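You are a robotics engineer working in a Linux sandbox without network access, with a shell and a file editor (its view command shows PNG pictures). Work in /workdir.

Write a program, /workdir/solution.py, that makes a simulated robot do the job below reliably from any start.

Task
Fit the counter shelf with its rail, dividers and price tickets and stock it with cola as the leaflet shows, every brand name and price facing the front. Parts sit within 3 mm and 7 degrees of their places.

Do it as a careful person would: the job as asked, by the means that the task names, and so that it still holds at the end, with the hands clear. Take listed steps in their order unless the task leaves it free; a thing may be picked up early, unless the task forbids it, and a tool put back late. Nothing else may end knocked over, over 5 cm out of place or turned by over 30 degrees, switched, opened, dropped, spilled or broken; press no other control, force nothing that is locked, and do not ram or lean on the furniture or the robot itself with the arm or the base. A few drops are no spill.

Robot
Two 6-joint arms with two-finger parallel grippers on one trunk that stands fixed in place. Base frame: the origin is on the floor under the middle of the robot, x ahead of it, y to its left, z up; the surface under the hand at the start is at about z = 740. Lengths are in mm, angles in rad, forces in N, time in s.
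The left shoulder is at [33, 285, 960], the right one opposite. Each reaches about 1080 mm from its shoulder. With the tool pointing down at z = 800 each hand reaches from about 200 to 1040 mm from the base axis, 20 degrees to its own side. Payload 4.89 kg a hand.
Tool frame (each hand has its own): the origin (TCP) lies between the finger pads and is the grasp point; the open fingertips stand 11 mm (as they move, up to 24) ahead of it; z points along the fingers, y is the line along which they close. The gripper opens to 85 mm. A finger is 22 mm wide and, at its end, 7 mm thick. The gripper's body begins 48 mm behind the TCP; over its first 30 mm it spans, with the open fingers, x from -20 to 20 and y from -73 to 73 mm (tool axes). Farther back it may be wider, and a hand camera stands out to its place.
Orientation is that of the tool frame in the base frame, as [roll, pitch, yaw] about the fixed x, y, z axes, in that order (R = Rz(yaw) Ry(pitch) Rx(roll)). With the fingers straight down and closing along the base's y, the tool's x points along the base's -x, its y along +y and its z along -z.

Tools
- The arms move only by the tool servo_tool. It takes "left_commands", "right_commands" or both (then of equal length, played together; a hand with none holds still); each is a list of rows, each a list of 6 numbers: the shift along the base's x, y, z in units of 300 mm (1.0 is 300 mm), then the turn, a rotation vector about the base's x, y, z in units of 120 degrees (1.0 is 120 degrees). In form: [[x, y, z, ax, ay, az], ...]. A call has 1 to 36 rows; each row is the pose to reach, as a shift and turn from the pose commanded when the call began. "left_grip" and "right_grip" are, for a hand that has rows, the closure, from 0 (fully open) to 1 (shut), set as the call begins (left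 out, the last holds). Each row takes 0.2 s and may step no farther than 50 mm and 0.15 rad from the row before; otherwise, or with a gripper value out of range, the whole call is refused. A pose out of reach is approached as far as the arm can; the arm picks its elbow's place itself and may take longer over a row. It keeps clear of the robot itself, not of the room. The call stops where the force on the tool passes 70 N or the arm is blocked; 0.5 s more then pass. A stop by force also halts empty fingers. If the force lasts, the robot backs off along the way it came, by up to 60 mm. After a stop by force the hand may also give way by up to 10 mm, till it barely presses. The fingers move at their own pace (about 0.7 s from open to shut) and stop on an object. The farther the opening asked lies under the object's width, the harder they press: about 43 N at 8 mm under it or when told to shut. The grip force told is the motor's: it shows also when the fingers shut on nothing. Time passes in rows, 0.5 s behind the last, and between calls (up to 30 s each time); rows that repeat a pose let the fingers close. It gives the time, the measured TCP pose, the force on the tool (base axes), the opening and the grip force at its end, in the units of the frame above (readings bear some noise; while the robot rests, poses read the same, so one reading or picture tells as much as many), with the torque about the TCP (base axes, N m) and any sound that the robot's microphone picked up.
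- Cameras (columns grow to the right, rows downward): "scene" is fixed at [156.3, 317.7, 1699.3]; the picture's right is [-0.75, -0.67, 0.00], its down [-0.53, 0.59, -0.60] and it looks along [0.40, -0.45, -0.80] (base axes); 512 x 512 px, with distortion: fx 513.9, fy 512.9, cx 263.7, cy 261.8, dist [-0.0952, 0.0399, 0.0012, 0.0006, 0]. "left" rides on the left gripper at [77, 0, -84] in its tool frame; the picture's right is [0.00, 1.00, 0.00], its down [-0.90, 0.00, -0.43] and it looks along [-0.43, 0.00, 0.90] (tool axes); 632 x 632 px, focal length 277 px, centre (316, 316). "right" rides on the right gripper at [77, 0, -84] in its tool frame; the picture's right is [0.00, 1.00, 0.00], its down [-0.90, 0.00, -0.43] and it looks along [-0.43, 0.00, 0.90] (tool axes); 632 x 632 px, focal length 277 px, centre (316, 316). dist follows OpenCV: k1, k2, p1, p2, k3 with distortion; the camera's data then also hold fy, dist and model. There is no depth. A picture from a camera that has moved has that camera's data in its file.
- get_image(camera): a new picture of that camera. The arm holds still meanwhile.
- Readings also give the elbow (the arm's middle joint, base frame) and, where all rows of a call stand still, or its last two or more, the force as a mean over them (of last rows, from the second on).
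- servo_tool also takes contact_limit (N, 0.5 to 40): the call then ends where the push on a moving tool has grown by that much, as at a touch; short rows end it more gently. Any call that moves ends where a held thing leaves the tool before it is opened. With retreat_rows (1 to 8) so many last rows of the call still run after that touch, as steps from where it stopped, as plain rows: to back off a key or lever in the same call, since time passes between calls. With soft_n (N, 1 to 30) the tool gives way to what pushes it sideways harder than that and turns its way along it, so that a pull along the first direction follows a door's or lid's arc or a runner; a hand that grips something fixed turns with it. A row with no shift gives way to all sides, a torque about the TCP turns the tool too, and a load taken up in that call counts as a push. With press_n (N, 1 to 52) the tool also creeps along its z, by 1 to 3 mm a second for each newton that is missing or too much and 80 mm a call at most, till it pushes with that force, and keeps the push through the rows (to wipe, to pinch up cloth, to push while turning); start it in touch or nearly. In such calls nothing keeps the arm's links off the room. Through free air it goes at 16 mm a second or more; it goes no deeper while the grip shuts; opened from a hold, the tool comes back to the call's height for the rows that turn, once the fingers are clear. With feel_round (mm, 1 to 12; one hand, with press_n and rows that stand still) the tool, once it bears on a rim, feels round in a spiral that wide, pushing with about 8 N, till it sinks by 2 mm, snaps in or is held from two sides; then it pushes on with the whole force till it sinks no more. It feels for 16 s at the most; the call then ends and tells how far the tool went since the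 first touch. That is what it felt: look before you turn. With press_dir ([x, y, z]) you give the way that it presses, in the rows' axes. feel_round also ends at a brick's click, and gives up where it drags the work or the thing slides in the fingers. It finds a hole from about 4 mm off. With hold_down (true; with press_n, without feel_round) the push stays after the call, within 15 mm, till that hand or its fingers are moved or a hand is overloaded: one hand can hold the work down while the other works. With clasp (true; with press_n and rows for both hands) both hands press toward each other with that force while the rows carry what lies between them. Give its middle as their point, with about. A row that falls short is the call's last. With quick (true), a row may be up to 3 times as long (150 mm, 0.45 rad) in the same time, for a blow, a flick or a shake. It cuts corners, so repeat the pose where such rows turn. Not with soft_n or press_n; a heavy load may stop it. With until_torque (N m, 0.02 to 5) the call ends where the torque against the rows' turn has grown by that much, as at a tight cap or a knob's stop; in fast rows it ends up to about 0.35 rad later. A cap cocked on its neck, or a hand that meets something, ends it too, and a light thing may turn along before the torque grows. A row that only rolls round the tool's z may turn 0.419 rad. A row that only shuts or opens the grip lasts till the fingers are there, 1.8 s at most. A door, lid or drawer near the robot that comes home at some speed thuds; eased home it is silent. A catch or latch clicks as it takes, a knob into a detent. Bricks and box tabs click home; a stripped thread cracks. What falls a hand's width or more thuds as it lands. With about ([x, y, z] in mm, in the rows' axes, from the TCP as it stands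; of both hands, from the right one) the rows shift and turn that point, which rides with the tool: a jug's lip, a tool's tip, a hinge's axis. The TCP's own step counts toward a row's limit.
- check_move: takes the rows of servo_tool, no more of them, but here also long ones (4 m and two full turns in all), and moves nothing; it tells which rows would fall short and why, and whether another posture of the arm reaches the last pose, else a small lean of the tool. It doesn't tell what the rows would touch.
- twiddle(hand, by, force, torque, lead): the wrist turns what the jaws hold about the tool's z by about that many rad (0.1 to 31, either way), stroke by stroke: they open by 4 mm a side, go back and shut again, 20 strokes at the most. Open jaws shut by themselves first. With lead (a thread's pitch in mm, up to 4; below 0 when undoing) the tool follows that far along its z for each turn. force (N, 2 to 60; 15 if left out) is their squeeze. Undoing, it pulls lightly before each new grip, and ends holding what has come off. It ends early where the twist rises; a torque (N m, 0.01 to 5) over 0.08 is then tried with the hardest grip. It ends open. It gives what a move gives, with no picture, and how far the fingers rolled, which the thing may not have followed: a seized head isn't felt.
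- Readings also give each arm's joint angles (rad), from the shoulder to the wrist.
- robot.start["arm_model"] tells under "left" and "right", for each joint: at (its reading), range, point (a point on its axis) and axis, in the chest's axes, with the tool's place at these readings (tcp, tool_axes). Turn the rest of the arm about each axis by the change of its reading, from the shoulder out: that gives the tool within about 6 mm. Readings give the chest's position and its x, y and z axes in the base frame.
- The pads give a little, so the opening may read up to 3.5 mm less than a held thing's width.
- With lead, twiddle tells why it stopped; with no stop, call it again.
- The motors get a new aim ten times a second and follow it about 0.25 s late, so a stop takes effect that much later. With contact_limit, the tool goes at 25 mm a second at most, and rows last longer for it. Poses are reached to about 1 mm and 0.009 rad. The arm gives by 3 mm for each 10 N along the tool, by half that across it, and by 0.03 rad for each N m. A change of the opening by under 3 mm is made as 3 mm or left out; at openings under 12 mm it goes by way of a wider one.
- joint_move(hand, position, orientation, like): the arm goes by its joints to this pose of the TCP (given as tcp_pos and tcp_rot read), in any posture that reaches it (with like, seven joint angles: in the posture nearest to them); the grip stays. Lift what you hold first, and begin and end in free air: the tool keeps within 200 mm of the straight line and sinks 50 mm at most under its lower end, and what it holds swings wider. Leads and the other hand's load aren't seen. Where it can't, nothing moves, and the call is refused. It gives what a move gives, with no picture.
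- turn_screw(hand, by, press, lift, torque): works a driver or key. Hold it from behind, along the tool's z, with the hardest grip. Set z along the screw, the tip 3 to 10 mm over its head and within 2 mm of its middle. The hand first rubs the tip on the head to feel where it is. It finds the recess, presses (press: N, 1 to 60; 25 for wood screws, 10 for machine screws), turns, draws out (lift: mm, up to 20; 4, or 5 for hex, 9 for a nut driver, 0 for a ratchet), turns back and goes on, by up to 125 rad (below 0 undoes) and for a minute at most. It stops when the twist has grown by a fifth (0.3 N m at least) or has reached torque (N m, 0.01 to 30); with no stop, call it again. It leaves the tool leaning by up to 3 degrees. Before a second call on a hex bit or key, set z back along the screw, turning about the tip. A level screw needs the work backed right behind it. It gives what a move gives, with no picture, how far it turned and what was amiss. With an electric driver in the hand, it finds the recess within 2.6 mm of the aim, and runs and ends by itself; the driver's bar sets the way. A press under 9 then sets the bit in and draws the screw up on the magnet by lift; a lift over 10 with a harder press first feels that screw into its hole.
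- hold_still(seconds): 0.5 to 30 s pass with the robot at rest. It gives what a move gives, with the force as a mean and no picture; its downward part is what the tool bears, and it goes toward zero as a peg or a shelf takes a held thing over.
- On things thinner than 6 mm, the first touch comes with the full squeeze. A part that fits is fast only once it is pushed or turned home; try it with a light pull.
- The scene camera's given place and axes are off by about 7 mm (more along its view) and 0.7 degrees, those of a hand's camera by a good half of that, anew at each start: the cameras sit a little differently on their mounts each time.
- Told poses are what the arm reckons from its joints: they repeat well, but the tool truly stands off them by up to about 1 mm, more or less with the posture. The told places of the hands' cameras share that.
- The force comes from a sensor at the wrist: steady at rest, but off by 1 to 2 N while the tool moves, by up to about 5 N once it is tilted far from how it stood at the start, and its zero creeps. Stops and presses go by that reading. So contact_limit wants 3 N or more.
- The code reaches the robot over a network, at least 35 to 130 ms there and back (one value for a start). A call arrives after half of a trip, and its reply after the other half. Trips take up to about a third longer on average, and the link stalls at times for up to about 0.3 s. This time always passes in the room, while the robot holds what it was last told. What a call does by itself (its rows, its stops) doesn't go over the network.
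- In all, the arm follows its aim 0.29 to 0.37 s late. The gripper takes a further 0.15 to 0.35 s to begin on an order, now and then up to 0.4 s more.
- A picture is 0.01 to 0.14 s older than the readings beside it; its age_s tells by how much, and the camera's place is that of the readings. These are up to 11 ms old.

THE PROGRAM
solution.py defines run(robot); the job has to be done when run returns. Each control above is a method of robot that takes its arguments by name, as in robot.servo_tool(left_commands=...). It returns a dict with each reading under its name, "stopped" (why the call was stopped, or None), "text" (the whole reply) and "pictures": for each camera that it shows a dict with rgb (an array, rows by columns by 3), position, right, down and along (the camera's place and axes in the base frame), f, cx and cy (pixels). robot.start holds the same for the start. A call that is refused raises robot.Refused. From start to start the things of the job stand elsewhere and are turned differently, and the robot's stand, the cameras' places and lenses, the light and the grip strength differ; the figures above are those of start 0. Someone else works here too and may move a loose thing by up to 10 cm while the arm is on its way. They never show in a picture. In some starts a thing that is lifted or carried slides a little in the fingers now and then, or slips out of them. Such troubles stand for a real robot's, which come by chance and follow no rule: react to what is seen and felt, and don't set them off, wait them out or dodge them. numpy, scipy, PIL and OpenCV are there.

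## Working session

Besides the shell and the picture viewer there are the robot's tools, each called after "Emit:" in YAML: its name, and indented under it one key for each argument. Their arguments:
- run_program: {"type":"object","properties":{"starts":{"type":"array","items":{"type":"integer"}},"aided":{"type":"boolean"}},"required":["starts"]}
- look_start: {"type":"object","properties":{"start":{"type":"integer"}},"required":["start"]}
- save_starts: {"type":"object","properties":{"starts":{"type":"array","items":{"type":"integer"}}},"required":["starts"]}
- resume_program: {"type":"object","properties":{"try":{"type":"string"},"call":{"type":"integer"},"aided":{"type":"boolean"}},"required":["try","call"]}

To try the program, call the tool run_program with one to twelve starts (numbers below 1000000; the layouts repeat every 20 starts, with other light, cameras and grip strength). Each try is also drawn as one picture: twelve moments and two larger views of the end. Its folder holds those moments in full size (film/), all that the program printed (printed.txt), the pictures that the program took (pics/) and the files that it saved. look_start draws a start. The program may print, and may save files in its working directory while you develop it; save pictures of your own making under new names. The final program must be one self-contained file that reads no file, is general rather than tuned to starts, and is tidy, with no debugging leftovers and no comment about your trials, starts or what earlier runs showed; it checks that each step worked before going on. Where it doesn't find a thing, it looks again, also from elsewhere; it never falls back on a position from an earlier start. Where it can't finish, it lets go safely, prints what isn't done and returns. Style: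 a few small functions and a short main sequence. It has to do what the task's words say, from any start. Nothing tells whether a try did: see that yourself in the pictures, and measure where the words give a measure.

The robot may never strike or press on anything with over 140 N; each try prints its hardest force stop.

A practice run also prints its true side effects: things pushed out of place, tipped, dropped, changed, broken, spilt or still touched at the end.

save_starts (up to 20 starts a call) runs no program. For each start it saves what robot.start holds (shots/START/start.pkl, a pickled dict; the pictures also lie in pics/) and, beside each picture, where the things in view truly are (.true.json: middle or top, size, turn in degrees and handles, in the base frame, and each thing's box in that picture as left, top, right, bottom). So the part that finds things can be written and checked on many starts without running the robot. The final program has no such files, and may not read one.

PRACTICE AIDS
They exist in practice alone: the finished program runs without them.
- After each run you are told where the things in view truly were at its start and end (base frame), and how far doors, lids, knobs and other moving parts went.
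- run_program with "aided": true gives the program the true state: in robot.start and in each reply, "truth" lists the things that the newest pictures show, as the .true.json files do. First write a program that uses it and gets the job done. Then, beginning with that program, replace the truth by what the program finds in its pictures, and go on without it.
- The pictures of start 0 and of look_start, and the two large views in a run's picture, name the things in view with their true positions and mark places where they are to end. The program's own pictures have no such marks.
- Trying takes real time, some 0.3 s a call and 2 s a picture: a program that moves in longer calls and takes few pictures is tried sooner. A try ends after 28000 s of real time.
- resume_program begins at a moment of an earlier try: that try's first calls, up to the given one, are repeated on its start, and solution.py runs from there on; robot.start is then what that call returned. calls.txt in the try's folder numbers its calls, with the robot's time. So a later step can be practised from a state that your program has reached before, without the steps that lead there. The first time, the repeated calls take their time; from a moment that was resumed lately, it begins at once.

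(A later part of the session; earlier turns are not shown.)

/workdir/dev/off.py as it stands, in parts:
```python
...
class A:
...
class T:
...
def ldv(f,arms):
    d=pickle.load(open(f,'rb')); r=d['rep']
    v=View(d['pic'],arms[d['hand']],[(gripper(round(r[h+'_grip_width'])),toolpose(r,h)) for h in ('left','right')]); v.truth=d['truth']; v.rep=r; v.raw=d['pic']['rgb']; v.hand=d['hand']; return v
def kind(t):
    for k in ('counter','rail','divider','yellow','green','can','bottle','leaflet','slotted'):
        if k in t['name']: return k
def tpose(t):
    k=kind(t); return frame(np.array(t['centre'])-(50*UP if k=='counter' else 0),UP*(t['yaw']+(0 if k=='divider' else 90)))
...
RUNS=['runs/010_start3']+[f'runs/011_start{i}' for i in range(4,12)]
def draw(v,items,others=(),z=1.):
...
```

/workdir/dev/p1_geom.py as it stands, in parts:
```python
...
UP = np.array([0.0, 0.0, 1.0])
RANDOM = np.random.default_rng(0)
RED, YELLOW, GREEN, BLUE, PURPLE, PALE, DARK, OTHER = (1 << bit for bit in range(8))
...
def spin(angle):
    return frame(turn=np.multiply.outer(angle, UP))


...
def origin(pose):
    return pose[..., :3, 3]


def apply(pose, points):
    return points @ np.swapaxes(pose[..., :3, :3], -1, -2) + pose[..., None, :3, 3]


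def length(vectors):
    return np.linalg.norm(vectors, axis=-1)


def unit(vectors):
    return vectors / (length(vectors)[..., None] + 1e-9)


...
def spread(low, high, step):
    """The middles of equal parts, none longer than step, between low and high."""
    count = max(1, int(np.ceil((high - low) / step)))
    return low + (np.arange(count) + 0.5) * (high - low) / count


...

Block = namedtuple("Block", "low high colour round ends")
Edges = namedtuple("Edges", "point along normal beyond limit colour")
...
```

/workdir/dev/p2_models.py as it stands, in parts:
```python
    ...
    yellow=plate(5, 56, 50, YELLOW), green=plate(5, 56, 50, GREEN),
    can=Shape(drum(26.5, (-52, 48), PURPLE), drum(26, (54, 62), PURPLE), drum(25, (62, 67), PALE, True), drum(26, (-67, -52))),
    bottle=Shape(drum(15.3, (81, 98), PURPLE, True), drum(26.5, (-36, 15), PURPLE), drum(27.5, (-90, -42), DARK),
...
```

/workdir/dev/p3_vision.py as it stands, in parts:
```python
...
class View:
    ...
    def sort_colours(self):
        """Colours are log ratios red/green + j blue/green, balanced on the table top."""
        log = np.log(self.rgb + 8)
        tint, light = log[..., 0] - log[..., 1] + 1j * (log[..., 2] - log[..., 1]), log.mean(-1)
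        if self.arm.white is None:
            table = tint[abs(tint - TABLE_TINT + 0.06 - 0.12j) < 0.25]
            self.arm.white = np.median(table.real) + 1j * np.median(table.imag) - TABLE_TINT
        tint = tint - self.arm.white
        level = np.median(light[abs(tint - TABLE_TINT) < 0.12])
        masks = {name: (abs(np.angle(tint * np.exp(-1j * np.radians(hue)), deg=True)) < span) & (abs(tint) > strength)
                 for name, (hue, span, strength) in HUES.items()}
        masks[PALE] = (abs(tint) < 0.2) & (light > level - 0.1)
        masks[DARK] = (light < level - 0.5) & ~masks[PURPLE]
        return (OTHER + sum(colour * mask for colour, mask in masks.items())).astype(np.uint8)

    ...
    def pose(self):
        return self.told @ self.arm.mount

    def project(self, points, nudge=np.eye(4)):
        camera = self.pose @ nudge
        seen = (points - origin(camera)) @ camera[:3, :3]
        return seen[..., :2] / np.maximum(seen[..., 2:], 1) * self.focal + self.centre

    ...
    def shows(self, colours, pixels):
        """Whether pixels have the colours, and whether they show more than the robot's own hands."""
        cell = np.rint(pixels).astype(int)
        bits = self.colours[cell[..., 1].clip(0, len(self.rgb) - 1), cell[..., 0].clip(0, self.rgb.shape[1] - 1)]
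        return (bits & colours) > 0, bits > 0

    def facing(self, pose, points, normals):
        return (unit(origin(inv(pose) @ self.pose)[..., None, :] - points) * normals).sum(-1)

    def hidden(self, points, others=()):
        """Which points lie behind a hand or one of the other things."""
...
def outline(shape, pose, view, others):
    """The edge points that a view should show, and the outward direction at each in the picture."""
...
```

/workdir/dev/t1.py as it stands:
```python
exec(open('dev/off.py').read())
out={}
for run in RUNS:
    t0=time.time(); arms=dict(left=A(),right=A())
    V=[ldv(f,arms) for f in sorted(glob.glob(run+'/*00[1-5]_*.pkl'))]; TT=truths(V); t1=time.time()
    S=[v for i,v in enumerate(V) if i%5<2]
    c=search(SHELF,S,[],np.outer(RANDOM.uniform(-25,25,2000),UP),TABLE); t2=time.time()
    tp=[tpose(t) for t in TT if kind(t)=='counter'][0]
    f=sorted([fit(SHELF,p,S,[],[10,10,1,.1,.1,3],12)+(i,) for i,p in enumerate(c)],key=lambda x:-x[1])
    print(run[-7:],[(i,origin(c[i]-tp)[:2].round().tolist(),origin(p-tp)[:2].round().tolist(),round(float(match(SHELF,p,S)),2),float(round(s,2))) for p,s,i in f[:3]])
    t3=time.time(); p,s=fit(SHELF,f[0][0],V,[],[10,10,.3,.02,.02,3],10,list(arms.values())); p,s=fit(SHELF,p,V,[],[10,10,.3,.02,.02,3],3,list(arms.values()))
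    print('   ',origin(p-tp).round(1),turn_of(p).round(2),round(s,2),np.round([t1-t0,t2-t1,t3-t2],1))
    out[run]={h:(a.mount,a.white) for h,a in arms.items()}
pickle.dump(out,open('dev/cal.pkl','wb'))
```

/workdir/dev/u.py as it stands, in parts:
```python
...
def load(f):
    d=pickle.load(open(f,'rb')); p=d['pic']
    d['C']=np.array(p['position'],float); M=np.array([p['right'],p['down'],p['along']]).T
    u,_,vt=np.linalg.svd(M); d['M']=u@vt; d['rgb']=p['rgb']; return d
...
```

View /workdir/pics/a.png

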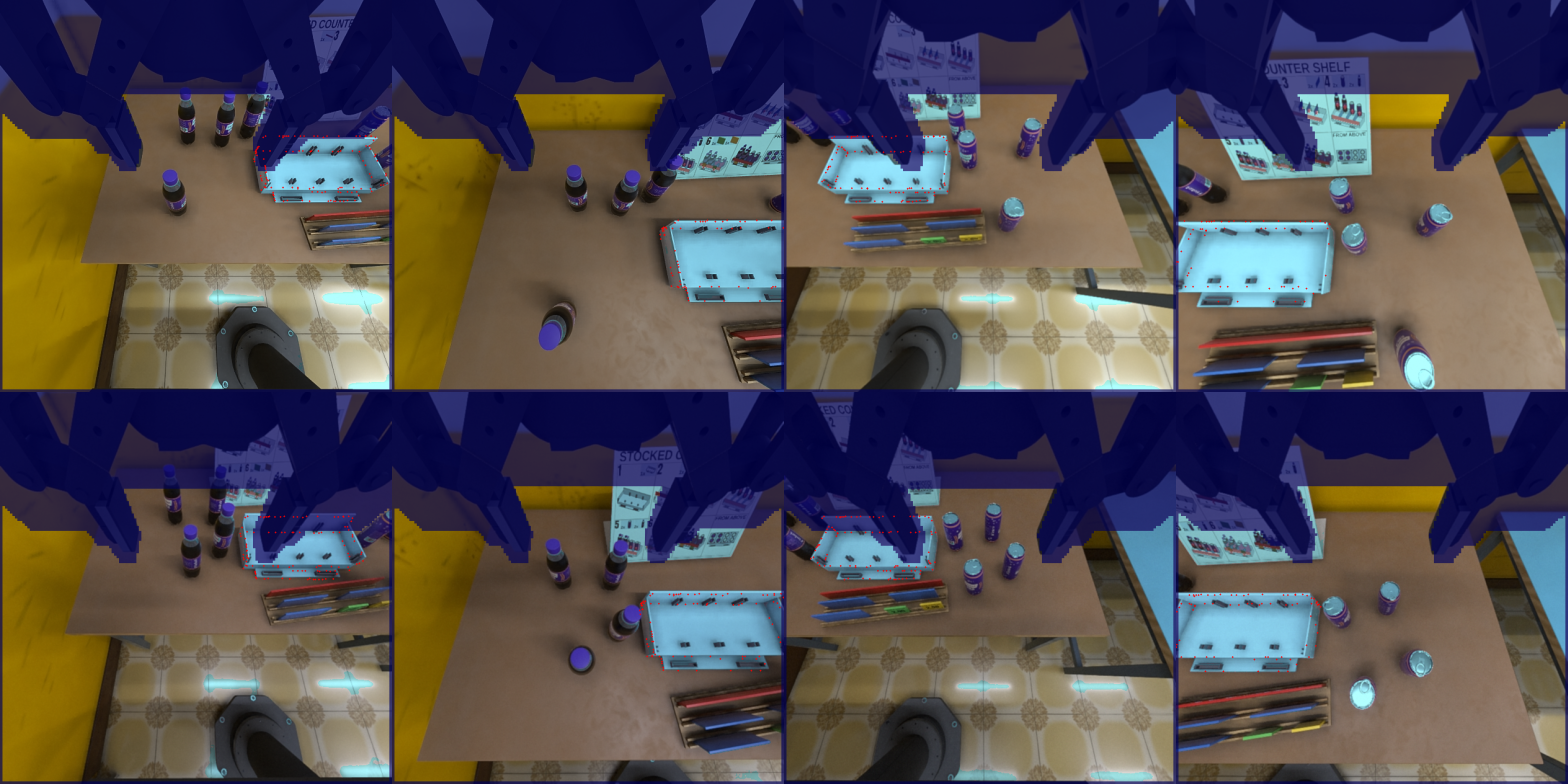

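```bash
cd /workdir && sed -i 's/masks\[PALE\] = (abs(tint) < 0.2) & (light > level - 0.1)/masks[PALE] = (abs(tint) < 0.27) \& (light > level - 0.5)/' dev/p3_vision.py && sed -i 's/\[10,10,1,.1,.1,3\]/[10,10,.01,.001,.001,3]/; s/\[10,10,.3,.02,.02,3\]/[10,10,.01,.001,.001,3]/g' dev/t1.py && python dev/t1.py; sed -i 's/if i%5<2/if i%5<3/' dev/t1.py;  python dev/t1.py
```

```text
_start3 [(0, [-4.0, -2.0], [-5.0, 3.0], 0.86, 0.47), (5, [344.0, -80.0], [353.0, -90.0], 0.71, 0.33), (2, [448.0, -84.0], [438.0, -97.0], 0.81, 0.33)]
    [-0.1  0.3 -0. ] [-0.   -0.   -0.16] 0.67 [0.9 0.7 0.8]
_start4 [(0, [-2.0, 4.0], [-2.0, 1.0], 0.96, 0.59), (1, [360.0, 70.0], [358.0, 73.0], 0.87, 0.38), (5, [-3.0, 66.0], [-2.0, 52.0], 0.79, 0.37)]
    [ 0.2 -0.1  0. ] [ 0.   -0.   -0.01] 0.75 [0.8 0.7 0.8]
_start5 [(0, [1.0, -2.0], [5.0, 3.0], 0.88, 0.54), (6, [-1.0, -105.0], [4.0, -99.0], 0.81, 0.3), (3, [536.0, -17.0], [543.0, -20.0], 0.87, 0.3)]
    [-0.6  0.4  0. ] [ 0.   -0.    0.06] 0.69 [0.8 0.7 0.8]
_start6 [(0, [4.0, -1.0], [4.0, 1.0], 0.89, 0.39), (1, [361.0, 64.0], [367.0, 72.0], 0.82, 0.31), (7, [160.0, -15.0], [163.0, -6.0], 0.68, 0.24)]
    [ 0.  -0.3  0. ] [-0.   -0.    0.04] 0.73 [0.8 0.7 0.9]
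_start7 [(2, [-2.0, -10.0], [-2.0, -2.0], 0.89, 0.51), (1, [344.0, -3.0], [340.0, -7.0], 0.87, 0.36), (3, [327.0, -55.0], [324.0, -49.0], 0.87, 0.35)]
    [ 0.2 -0.1 -0. ] [ 0.   -0.   -0.04] 0.74 [0.8 0.7 0.9]
_start8 [(0, [2.0, -0.0], [1.0, -0.0], 0.9, 0.48), (1, [372.0, -82.0], [365.0, -77.0], 0.82, 0.34), (4, [2.0, 48.0], [1.0, 45.0], 0.76, 0.3)]
    [ 0.  -0.6 -0. ] [-0.   -0.    0.03] 0.73 [0.8 0.7 0.8]
_start9 [(0, [-1.0, 4.0], [-1.0, 7.0], 0.94, 0.5), (1, [1.0, -46.0], [-1.0, -32.0], 0.9, 0.38), (2, [344.0, 119.0], [346.0, 123.0], 0.83, 0.36)]
    [0.4 1.3 0. ] [ 0.   -0.    0.07] 0.76 [0.9 0.7 0.8]
start10 [(0, [-3.0, -8.0], [-4.0, -5.0], 0.87, 0.61), (8, [-4.0, 56.0], [-4.0, 40.0], 0.71, 0.48), (1, [368.0, 64.0], [368.0, 63.0], 0.82, 0.35)]
    [-0.2 -0.9 -0. ] [-0.   -0.    0.09] 0.79 [0.8 0.7 0.8]
start11 [(0, [1.0, -2.0], [-0.0, -1.0], 0.95, 0.53), (11, [1.0, 61.0], [-0.0, 45.0], 0.74, 0.34), (2, [329.0, 8.0], [320.0, 7.0], 0.81, 0.31)]
    [-0.1  0.3 -0. ] [ 0.   -0.   -0.02] 0.75 [0.9 0.7 0.9]
_start3 [(0, [-4.0, -3.0], [-1.0, 2.0], 0.88, 0.45), (2, [369.0, -104.0], [360.0, -99.0], 0.85, 0.35), (1, [403.0, -34.0], [396.0, -30.0], 0.85, 0.29)]
    [-0.1  0.3 -0. ] [-0.   -0.   -0.16] 0.67 [0.9 1.1 1.3]
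_start4 [(0, [-3.0, 1.0], [-2.0, 1.0], 0.97, 0.58), (1, [387.0, 103.0], [377.0, 104.0], 0.81, 0.33), (10, [-3.0, 76.0], [-2.0, 83.0], 0.68, 0.33)]
    [ 0.2 -0.1  0. ] [ 0.   -0.   -0.01] 0.75 [0.9 1.1 1.3]
_start5 [(0, [2.0, -0.0], [5.0, 3.0], 0.92, 0.52), (8, [352.0, -6.0], [348.0, 0.0], 0.77, 0.32), (2, [546.0, -20.0], [543.0, -20.0], 0.87, 0.28)]
    [-0.6  0.4 -0. ] [ 0.   -0.    0.06] 0.69 [0.9 1.  1.2]
_start6 [(0, [2.0, -0.0], [3.0, 1.0], 0.92, 0.39), (1, [359.0, 65.0], [362.0, 72.0], 0.88, 0.26), (2, [368.0, 9.0], [364.0, 18.0], 0.82, 0.25)]
    [ 0.  -0.3  0. ] [-0.   -0.    0.04] 0.73 [0.8 1.1 1.3]
_start7 [(2, [-4.0, -0.0], [-2.0, 2.0], 0.86, 0.46), (0, [342.0, -5.0], [340.0, -11.0], 0.88, 0.33), (5, [333.0, 49.0], [331.0, 48.0], 0.78, 0.3)]
    [ 0.2 -0.1 -0. ] [ 0.   -0.   -0.04] 0.74 [0.8 1.  1.2]
_start8 [(0, [1.0, 1.0], [1.0, -0.0], 0.91, 0.48), (5, [346.0, -104.0], [354.0, -111.0], 0.7, 0.31), (1, [420.0, -110.0], [417.0, -113.0], 0.84, 0.28)]
    [ 0.  -0.6 -0. ] [ 0.   -0.    0.03] 0.73 [0.8 1.  1.3]
_start9 [(0, [-1.0, 3.0], [-0.0, 6.0], 0.95, 0.53), (4, [2.0, -58.0], [-0.0, -67.0], 0.78, 0.32), (2, [391.0, 134.0], [388.0, 132.0], 0.82, 0.31)]
    [ 0.4  1.3 -0. ] [ 0.   -0.    0.07] 0.76 [0.8 1.  1.2]
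start10 [(0, [-4.0, -8.0], [-4.0, -4.0], 0.88, 0.6), (3, [-2.0, -57.0], [-4.0, -52.0], 0.76, 0.38), (9, [166.0, -30.0], [166.0, -29.0], 0.69, 0.33)]
    [-0.2 -0.9  0. ] [-0.   -0.    0.09] 0.79 [0.8 1.  1.3]
start11 [(0, [0.0, -2.0], [-0.0, -1.0], 0.95, 0.51), (2, [319.0, -23.0], [316.0, -25.0], 0.83, 0.3), (7, [156.0, -24.0], [164.0, -30.0], 0.77, 0.3)]
    [-0.1  0.3 -0. ] [ 0.   -0.   -0.03] 0.75 [0.8 1.  1.2]
```

```bash
cd /workdir && cat >> dev/off.py <<'E'
def calarms(run):
    c=pickle.load(open('dev/cal.pkl','rb'))[run]; arms=dict(left=A(),right=A())
    for h in arms: arms[h].mount,arms[h].white=c[h]
    return arms
def things(TT): return [T(SHELF if kind(t)=='counter' else SHAPES[kind(t)],tpose(t),kind(t)) for t in TT if kind(t) in SHAPES or kind(t)=='counter']
def crop(v,th,W,size=380):
    px=v.project(apply(th.pose,th.shape.skin)); lo,hi=px.min(0),px.max(0); r=(hi-lo).max()/2+8; c=(lo+hi)/2; z=size/2/r
    im=draw(v,[(th.shape,th.pose)],W,z); return cv2.getRectSubPix(im,(size,size),tuple(map(float,c*z)))[::-1,::-1,::-1]
def mont(ims,n,f='pics/a.png'):
    ims=list(ims)
    while len(ims)%n: ims.append(ims[0]*0)
    cv2.imwrite(f,np.vstack([np.hstack(ims[i:i+n]) for i in range(0,len(ims),n)]))
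E
cat > dev/t3.py <<'E'
exec(open('dev/off.py').read())
run='runs/011_start7'; arms=calarms(run); ims=[]
for k in ('can','bottle'):
    L=[]
    for f in sorted(glob.glob(run+'/*_cal.pkl')+glob.glob(run+'/*obs_rail.pkl')+glob.glob(run+f'/*pre_{k}.pkl')[:1]):
        v=ldv(f,arms); W=things(v.truth)
        for th in W:
            if th.name==k:
                e,o=outline(th.shape,th.pose,v,[w for w in W if w is not th]); d=length(origin(th.pose-v.pose))
                if len(o)>60: L.append((d,len(L),v,th,W))
    for d,_,v,th,W in sorted(L)[:3]: ims.append(crop(v,th,W))
    f=sorted(glob.glob('runs/011_start5'+f'/*held_{k}.pkl'))[0]; v=ldv(f,calarms('runs/011_start5')); W=things(v.truth); ims.append(crop(v,max([t for t in W if t.name==k],key=lambda t:t.pose[2,3]),W))
mont(ims,4)
E
python dev/t3.py
```

```text
(no output)
```

View /workdir/pics/a.png

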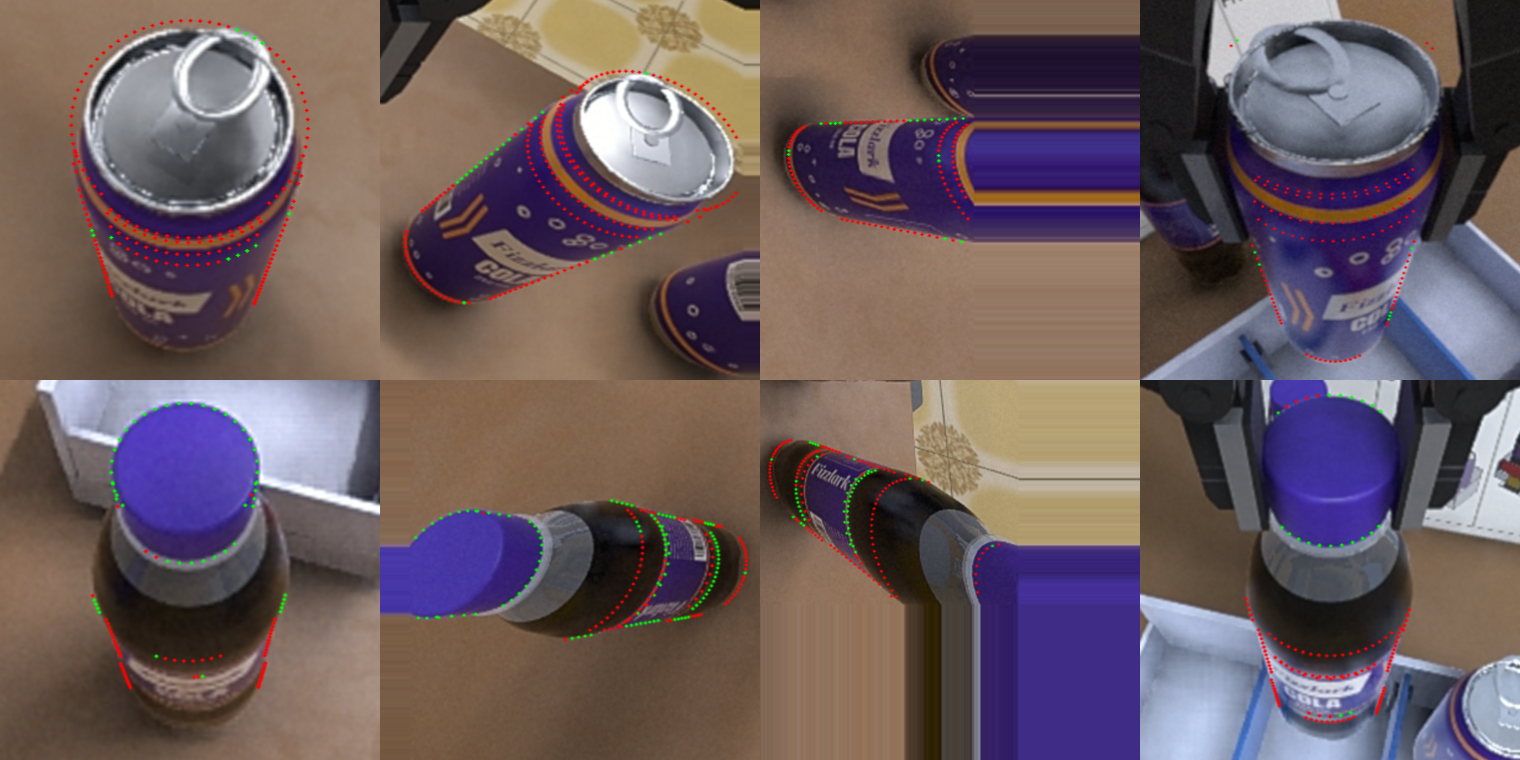

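```bash
cd /workdir && cat > dev/t4.py <<'E'
exec(open('dev/off.py').read())
out=[]
data={'can':[],'bottle':[]}
for run in RUNS[1:6]:
    arms=calarms(run)
    for f in sorted(glob.glob(run+'/*_cal.pkl')+glob.glob(run+'/*obs_*.pkl')+glob.glob(run+'/*pre_[cb]*.pkl')):
        v=ldv(f,arms); W=things(v.truth); g=length(np.concatenate([cv2.Sobel(v.rgb,-1,1,0),cv2.Sobel(v.rgb,-1,0,1)],-1)); g=np.sqrt(g).astype(np.float32)
        for th in W:
            if th.name in data and length(origin(th.pose-v.pose))<400 and abs(th.pose[2,3]-th.shape.half[2]-740)<2:
                H=th.shape.half[2]; r,z=np.meshgrid(np.arange(8,32,.125),np.arange(H+4,-H-4,-.25)); eye=origin(v.pose-th.pose); az=np.arctan2(eye[1],eye[0]); D=np.hypot(*eye[:2])
                if D<60: continue
                o=[]
                for angs in ([az+np.arccos(r/D),az-np.arccos(r/D)],[az+a+0*r for a in (-1,-.5,0,.5,1)]):
                    s=n=0
                    for a in angs:
                        X=np.stack([r*np.cos(a),r*np.sin(a),z],-1)+origin(th.pose); px=v.project(X).astype(np.float32); ok=v.shows(0,px)[1]
                        s=s+cv2.remap(g,px,None,cv2.INTER_LINEAR)*ok; n=n+ok
                    o+=[s,n]
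                data[th.name].append(np.array(o,np.float32))
                if len(data[th.name])>1: data[th.name]=[sum(data[th.name])]
for k,H in (('can',67),('bottle',98)):
    s=sum(data[k])
    for im in (s[0]/s[1],s[2]/s[3]):
        im=cv2.applyColorMap(cv2.normalize(im,None,0,255,cv2.NORM_MINMAX).astype(np.uint8),cv2.COLORMAP_INFERNO); im=cv2.copyMakeBorder(im,0,830-len(im),30,0,0)
        for z in range(-H//10*10,H+1,10): y=int((H+4-z)*4); cv2.putText(im,str(z),(0,y+4),0,.35,(255,255,255)); cv2.line(im,(26,y),(36,y),(0,255,0))
        for r in (10,15,20,25,30):
            for y in range(0,830,20): cv2.circle(im,(30+(r-8)*8,y),0,(0,255,0))
        out.append(im)
    a=s[0]/s[1]; print(k,[(int(H+4-i*.25),round(8+.125*int(a[i].argmax()),1)) for i in range(16,len(a)-8,20)])
    from scipy.ndimage import maximum_filter
    b=s[2]/s[3]; print([(H+4-i*.25,8+j*.125,round(float(b[i,j]),1)) for i,j in np.argwhere((b==maximum_filter(b,11))&(b>np.percentile(b,85))).tolist()])
cv2.imwrite('pics/a.png',np.hstack(out))
E
python dev/t4.py
```

```text
can [(67, 22.0), (62, 21.9), (57, 21.4), (52, 20.9), (47, 20.2), (42, 19.2), (37, 17.5), (32, 16.1), (27, 13.9), (22, 10.9), (17, 8.5), (12, 25.8), (7, 25.6), (2, 25.5), (-3, 25.2), (-8, 13.0), (-13, 25.5), (-18, 25.5), (-23, 25.6), (-28, 25.1), (-33, 25.8), (-38, 25.8), (-43, 25.6), (-48, 25.9), (-53, 25.5), (-58, 24.8), (-63, 23.1), (-68, 22.2)]
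[(66.75, 26.875, 11.0), (66.5, 22.25, 17.1), (63.0, 21.375, 16.4), (56.5, 24.0, 15.1), (53.75, 25.375, 14.3), (51.0, 22.875, 13.9), (44.75, 14.75, 13.6), (37.25, 20.375, 10.0), (29.75, 17.75, 10.3), (26.75, 16.875, 10.3), (21.0, 26.5, 11.9), (10.25, 24.375, 10.2), (2.75, 27.0, 10.8), (2.0, 21.625, 9.9), (-5.25, 25.5, 9.9), (-5.5, 20.125, 10.0), (-8.0, 21.5, 9.8), (-9.75, 18.75, 10.2), (-13.0, 21.0, 9.8), (-15.5, 16.625, 10.1), (-19.75, 19.875, 9.8), (-33.25, 11.625, 9.8), (-50.0, 25.5, 10.6)]
bottle [(98, 15.4), (93, 15.4), (88, 15.4), (83, 15.2), (78, 14.6), (73, 14.1), (68, 14.1), (63, 19.5), (58, 19.5), (53, 23.5), (48, 24.5), (43, 26.1), (38, 26.8), (33, 27.1), (28, 27.0), (23, 27.1), (18, 26.9), (13, 26.2), (8, 26.5), (3, 26.5), (-2, 26.5), (-7, 26.6), (-12, 26.8), (-17, 26.2), (-22, 26.8), (-27, 26.8), (-32, 26.6), (-37, 26.1), (-42, 22.4), (-47, 22.4), (-52, 20.2), (-57, 14.2), (-62, 27.0), (-67, 26.9), (-72, 26.6), (-77, 26.4), (-82, 26.1), (-87, 25.9), (-92, 25.0), (-97, 23.9)]
[(99.5, 16.5, 12.0), (97.75, 15.0, 11.9), (80.25, 14.75, 16.3), (77.25, 15.875, 13.7), (65.5, 25.375, 9.7), (60.25, 19.5, 14.2), (21.5, 27.125, 14.9), (6.0, 29.0, 9.9), (2.0, 24.25, 10.2), (-2.0, 28.375, 10.4), (-2.75, 23.5, 10.1), (-9.5, 27.375, 10.1), (-11.0, 22.25, 10.1), (-14.5, 25.625, 10.1), (-16.25, 24.375, 10.0), (-18.5, 22.25, 10.1), (-20.75, 20.125, 10.0), (-26.0, 27.375, 11.4), (-27.75, 18.125, 9.8), (-33.25, 25.0, 12.5), (-43.0, 16.375, 11.7)]
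```

View /workdir/pics/a.png

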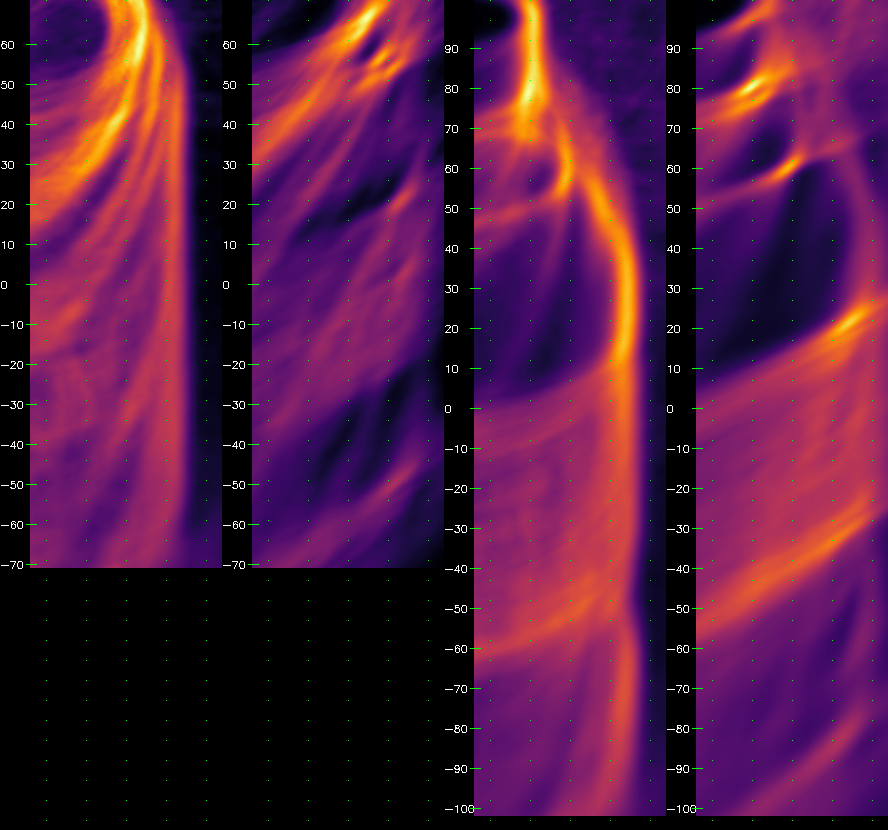

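```bash
cd /workdir && python - <<'E'
s=open('dev/p1_geom.py').read()
a=s.index('Block = namedtuple')
s=s[:a]+'''Solid = namedtuple("Solid", "rings colours")
Edges = namedtuple("Edges", "point along normal beyond limit colour")


def box(x, y, z, colour=0):
    (back, front), (right, left), (low, high) = np.sort([x, y, z])
    ring = np.array([(front, left, 0), (back, left, 0), (back, right, 0), (front, right, 0)], float)
    middle = 0 * ring + ring.mean(0)
    return Solid(np.array([middle + low * UP, ring + low * UP, ring + high * UP, middle + high * UP]), np.full(3, colour))


def lathe(*profile):
    """A round solid from (radius, height, colour from there on), foot first."""
    ring = spin(np.arange(0, 360, 10))[:, :3, 0]
    return Solid(np.array([radius * ring + z * UP for radius, z, _ in profile]), np.array([p[2] for p in profile[:-1]]))


def faces_of(solid):
    """Corners of all faces, counter-clockwise from outside, by ring and by place in the ring."""
    onward = np.roll(solid.rings, -1, 1)
    return np.array([solid.rings[:-1], onward[:-1], onward[1:], solid.rings[1:]])


def skin_of(solid):
    """Points all over a solid's surface, some 3 mm apart."""
    points = []
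    for a, b, c, d in faces_of(solid).reshape(4, -1, 3).swapaxes(0, 1):
        u, v = (np.linspace(0, 1, int(size / 3) + 2)[:, None] for size in (max(length(b - a), length(c - d)), length(d - a)))
        points.append(((a + u * (b - a)) * (1 - v[:, None]) + (d + u * (c - d)) * v[:, None]).reshape(-1, 3))
    return np.concatenate(points)


def thin_out(points, cell):
    return points[np.unique(points // cell, axis=0, return_index=True)[1]]


def edges_of(solid):
    """Points along each coloured face's border, with the normals of that face and of the face beyond."""
    faces = faces_of(solid)
    normal = unit(np.cross(faces[2] - faces[0], faces[3] - faces[1]))
    below, above = (np.roll(normal, k, 0) * (np.roll(solid.colours, k) == solid.colours)[:, None, None] for k in (1, -1))
    beyond = np.array([below, np.roll(normal, -1, 1), above, np.roll(normal, 1, 1)])
    rows = []
    for side, ring, place in np.ndindex(faces.shape[:3]):
        a, b, other = faces[side, ring, place], faces[(side + 1) % 4, ring, place], beyond[side, ring, place]
        limit = 0.0 if faces.shape[2] > 4 and other.any() else 0.2
        if solid.colours[ring] and length(b - a) > 1:
            rows += [(a + t * unit(b - a), unit(b - a), normal[ring, place], other, limit, solid.colours[ring])
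                     for t in spread(0, length(b - a), 3 + length(b - a) / 100)]
    return rows


def select(table, rows):
    return type(table)(*(column[rows] for column in table))


class Shape:
    def __init__(self, *solids):
        self.low, self.high = (np.array([bound(s.rings, (0, 1)) for s in solids]) for bound in (np.min, np.max))
        self.half = np.maximum(self.high.max(0), -self.low.min(0))
        self.round = solids[0].rings.shape[1] > 4
        self.skin = thin_out(np.concatenate([skin_of(s) for s in solids]), 2)
        self.edges = Edges(*map(np.array, zip(*(row for s in solids for row in edges_of(s)))))
        marks = select(self.edges, RANDOM.permutation(len(self.edges.point))[:250])
        self.marks = marks._replace(point=marks.point + 2 * np.cross(marks.normal, marks.along))
'''
open('dev/p1_geom.py','w').write(s)
s=open('dev/p2_models.py').read()
a=s.index('    can=Shape(')
s=s[:a]+'''    can=Shape(lathe((0, -67, 0), (23, -67, 0), (25.8, -50, PURPLE), (25.8, 53.5, 0), (24.3, 56.5, PURPLE), (21.7, 63, 0),
                    (22.2, 66.5, PALE), (0, 66.5, 0))),
    bottle=Shape(lathe((15.3, 80.5, PURPLE), (15.3, 98, PURPLE), (0, 98, 0)),
                 lathe((0, -98, 0), (24, -98, DARK), (26.8, -75, DARK), (26.8, -28, 0), (26.8, -25, PURPLE), (26.8, 19.5, 0),
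                       (27.1, 22, DARK), (27.1, 36, DARK), (24.8, 48, DARK), (19.5, 60.2, 0), (13, 72, 0), (13, 80.5, 0))))


Bulk = namedtuple("Bulk", "low high balls")


def fingertip(opening):
    """How far the fingertips stand ahead of the TCP."""
    return 24.5 - 13.5 * ((opening - 10) / 75) ** 2


@lru_cache(None)
def gripper(opening):
    """The hand in its tool frame as boxes, and as balls (x, y, z, radius) that fill them."""
    gap, tip = opening / 2, fingertip(opening)
    finger = np.array([[(-11, gap, tip - 38), (11, gap + 8, tip)], [(-11, gap, tip - 40), (11, gap + 14, tip - 18)],
                       [(-19, gap + 2, -85), (19, gap + 32, tip - 38)]])
    body = [[(-20, -38, -88), (20, 38, -55)], [(-38, -38, -160), (38, 38, -84)],
            [(-57, -22, -125), (-30, 22, -86)], [(64, -18, -112), (97, 18, -78)]]
    low, high = np.sort(np.concatenate([finger, finger * [1, -1, 1], body]), 1).swapaxes(0, 1)
    balls = []
    for a, b in zip(low, high):
        radius = (b - a).min() / 2
        steps = [np.linspace(p + radius, q - radius, int(np.ceil((q - p) / radius)) - 1) for p, q in zip(a, b)]
        balls += product(*steps, [radius])
    return Bulk(low, high, np.array(balls))
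'''
open('dev/p2_models.py','w').write(s)
s=open('dev/p3_vision.py').read()
open('dev/p3_vision.py','w').write(s)
E
python dev/t3.py; cp pics/a.png pics/b.png
cat > dev/t5.py <<'E'
exec(open('dev/off.py').read())
acc={}
for run in RUNS[1:]:
    arms=calarms(run)
    for f in sorted(glob.glob(run+'/*_cal.pkl')+glob.glob(run+'/*obs_*.pkl')+glob.glob(run+'/*pre_[cb]*.pkl')):
        v=ldv(f,arms); W=things(v.truth)
        for th in W:
            if th.name in('can','bottle') and length(origin(th.pose-v.pose))<300:
                a,z=np.meshgrid(np.radians(np.arange(-180,180,.4)),np.arange(40,-35,-.25)); N=np.stack([-np.cos(a),-np.sin(a),0*a],-1); P=N*(25.8 if th.name=='can' else 26.8)+z[...,None]*UP
                X=apply(th.pose,P.reshape(-1,3)); px=v.project(X).reshape(*a.shape,2).astype(np.float32); c=v.facing(th.pose,P.reshape(-1,3),N.reshape(-1,3)).reshape(a.shape)
                hid=v.hidden(X.reshape(*a.shape,3)[::10,::10].reshape(-1,3),[w for w in W if w is not th]).reshape(30,90).repeat(10,0).repeat(10,1)
                w=(c.clip(.3,1)-.3)**2*v.shows(0,px)[1]*~hid*(200/length(origin(th.pose-v.pose)))**4
                s=acc.setdefault(th.name,[0,1e-9]); s[0]=s[0]+cv2.remap(v.raw,px,None,cv2.INTER_CUBIC)*w[...,None]; s[1]=s[1]+w[...,None]
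o=[]
for k in ('can','bottle'):
    t=acc[k][0]/acc[k][1]; np.save(f'dev/tex_{k}.npy',t); im=cv2.resize((t*1.3).clip(0,255).astype(np.uint8)[...,::-1],None,fx=1.6,fy=1.2); im=np.ascontiguousarray(im)
    for a in range(-180,180,20): x=int((a+180)*4); cv2.line(im,(x,345),(x,360),(0,255,0)); cv2.putText(im,str(a),(x+2,356),0,.4,(0,255,0))
    for z in range(-30,40,10): y=int((40-z)*4.8); cv2.line(im,(0,y),(10,y),(0,255,0)); cv2.putText(im,str(z),(12,y+4),0,.4,(0,255,0))
    o.append(im)
cv2.imwrite('pics/a.png',np.vstack(o))
E
python dev/t5.py
```

```text
(no output)
```

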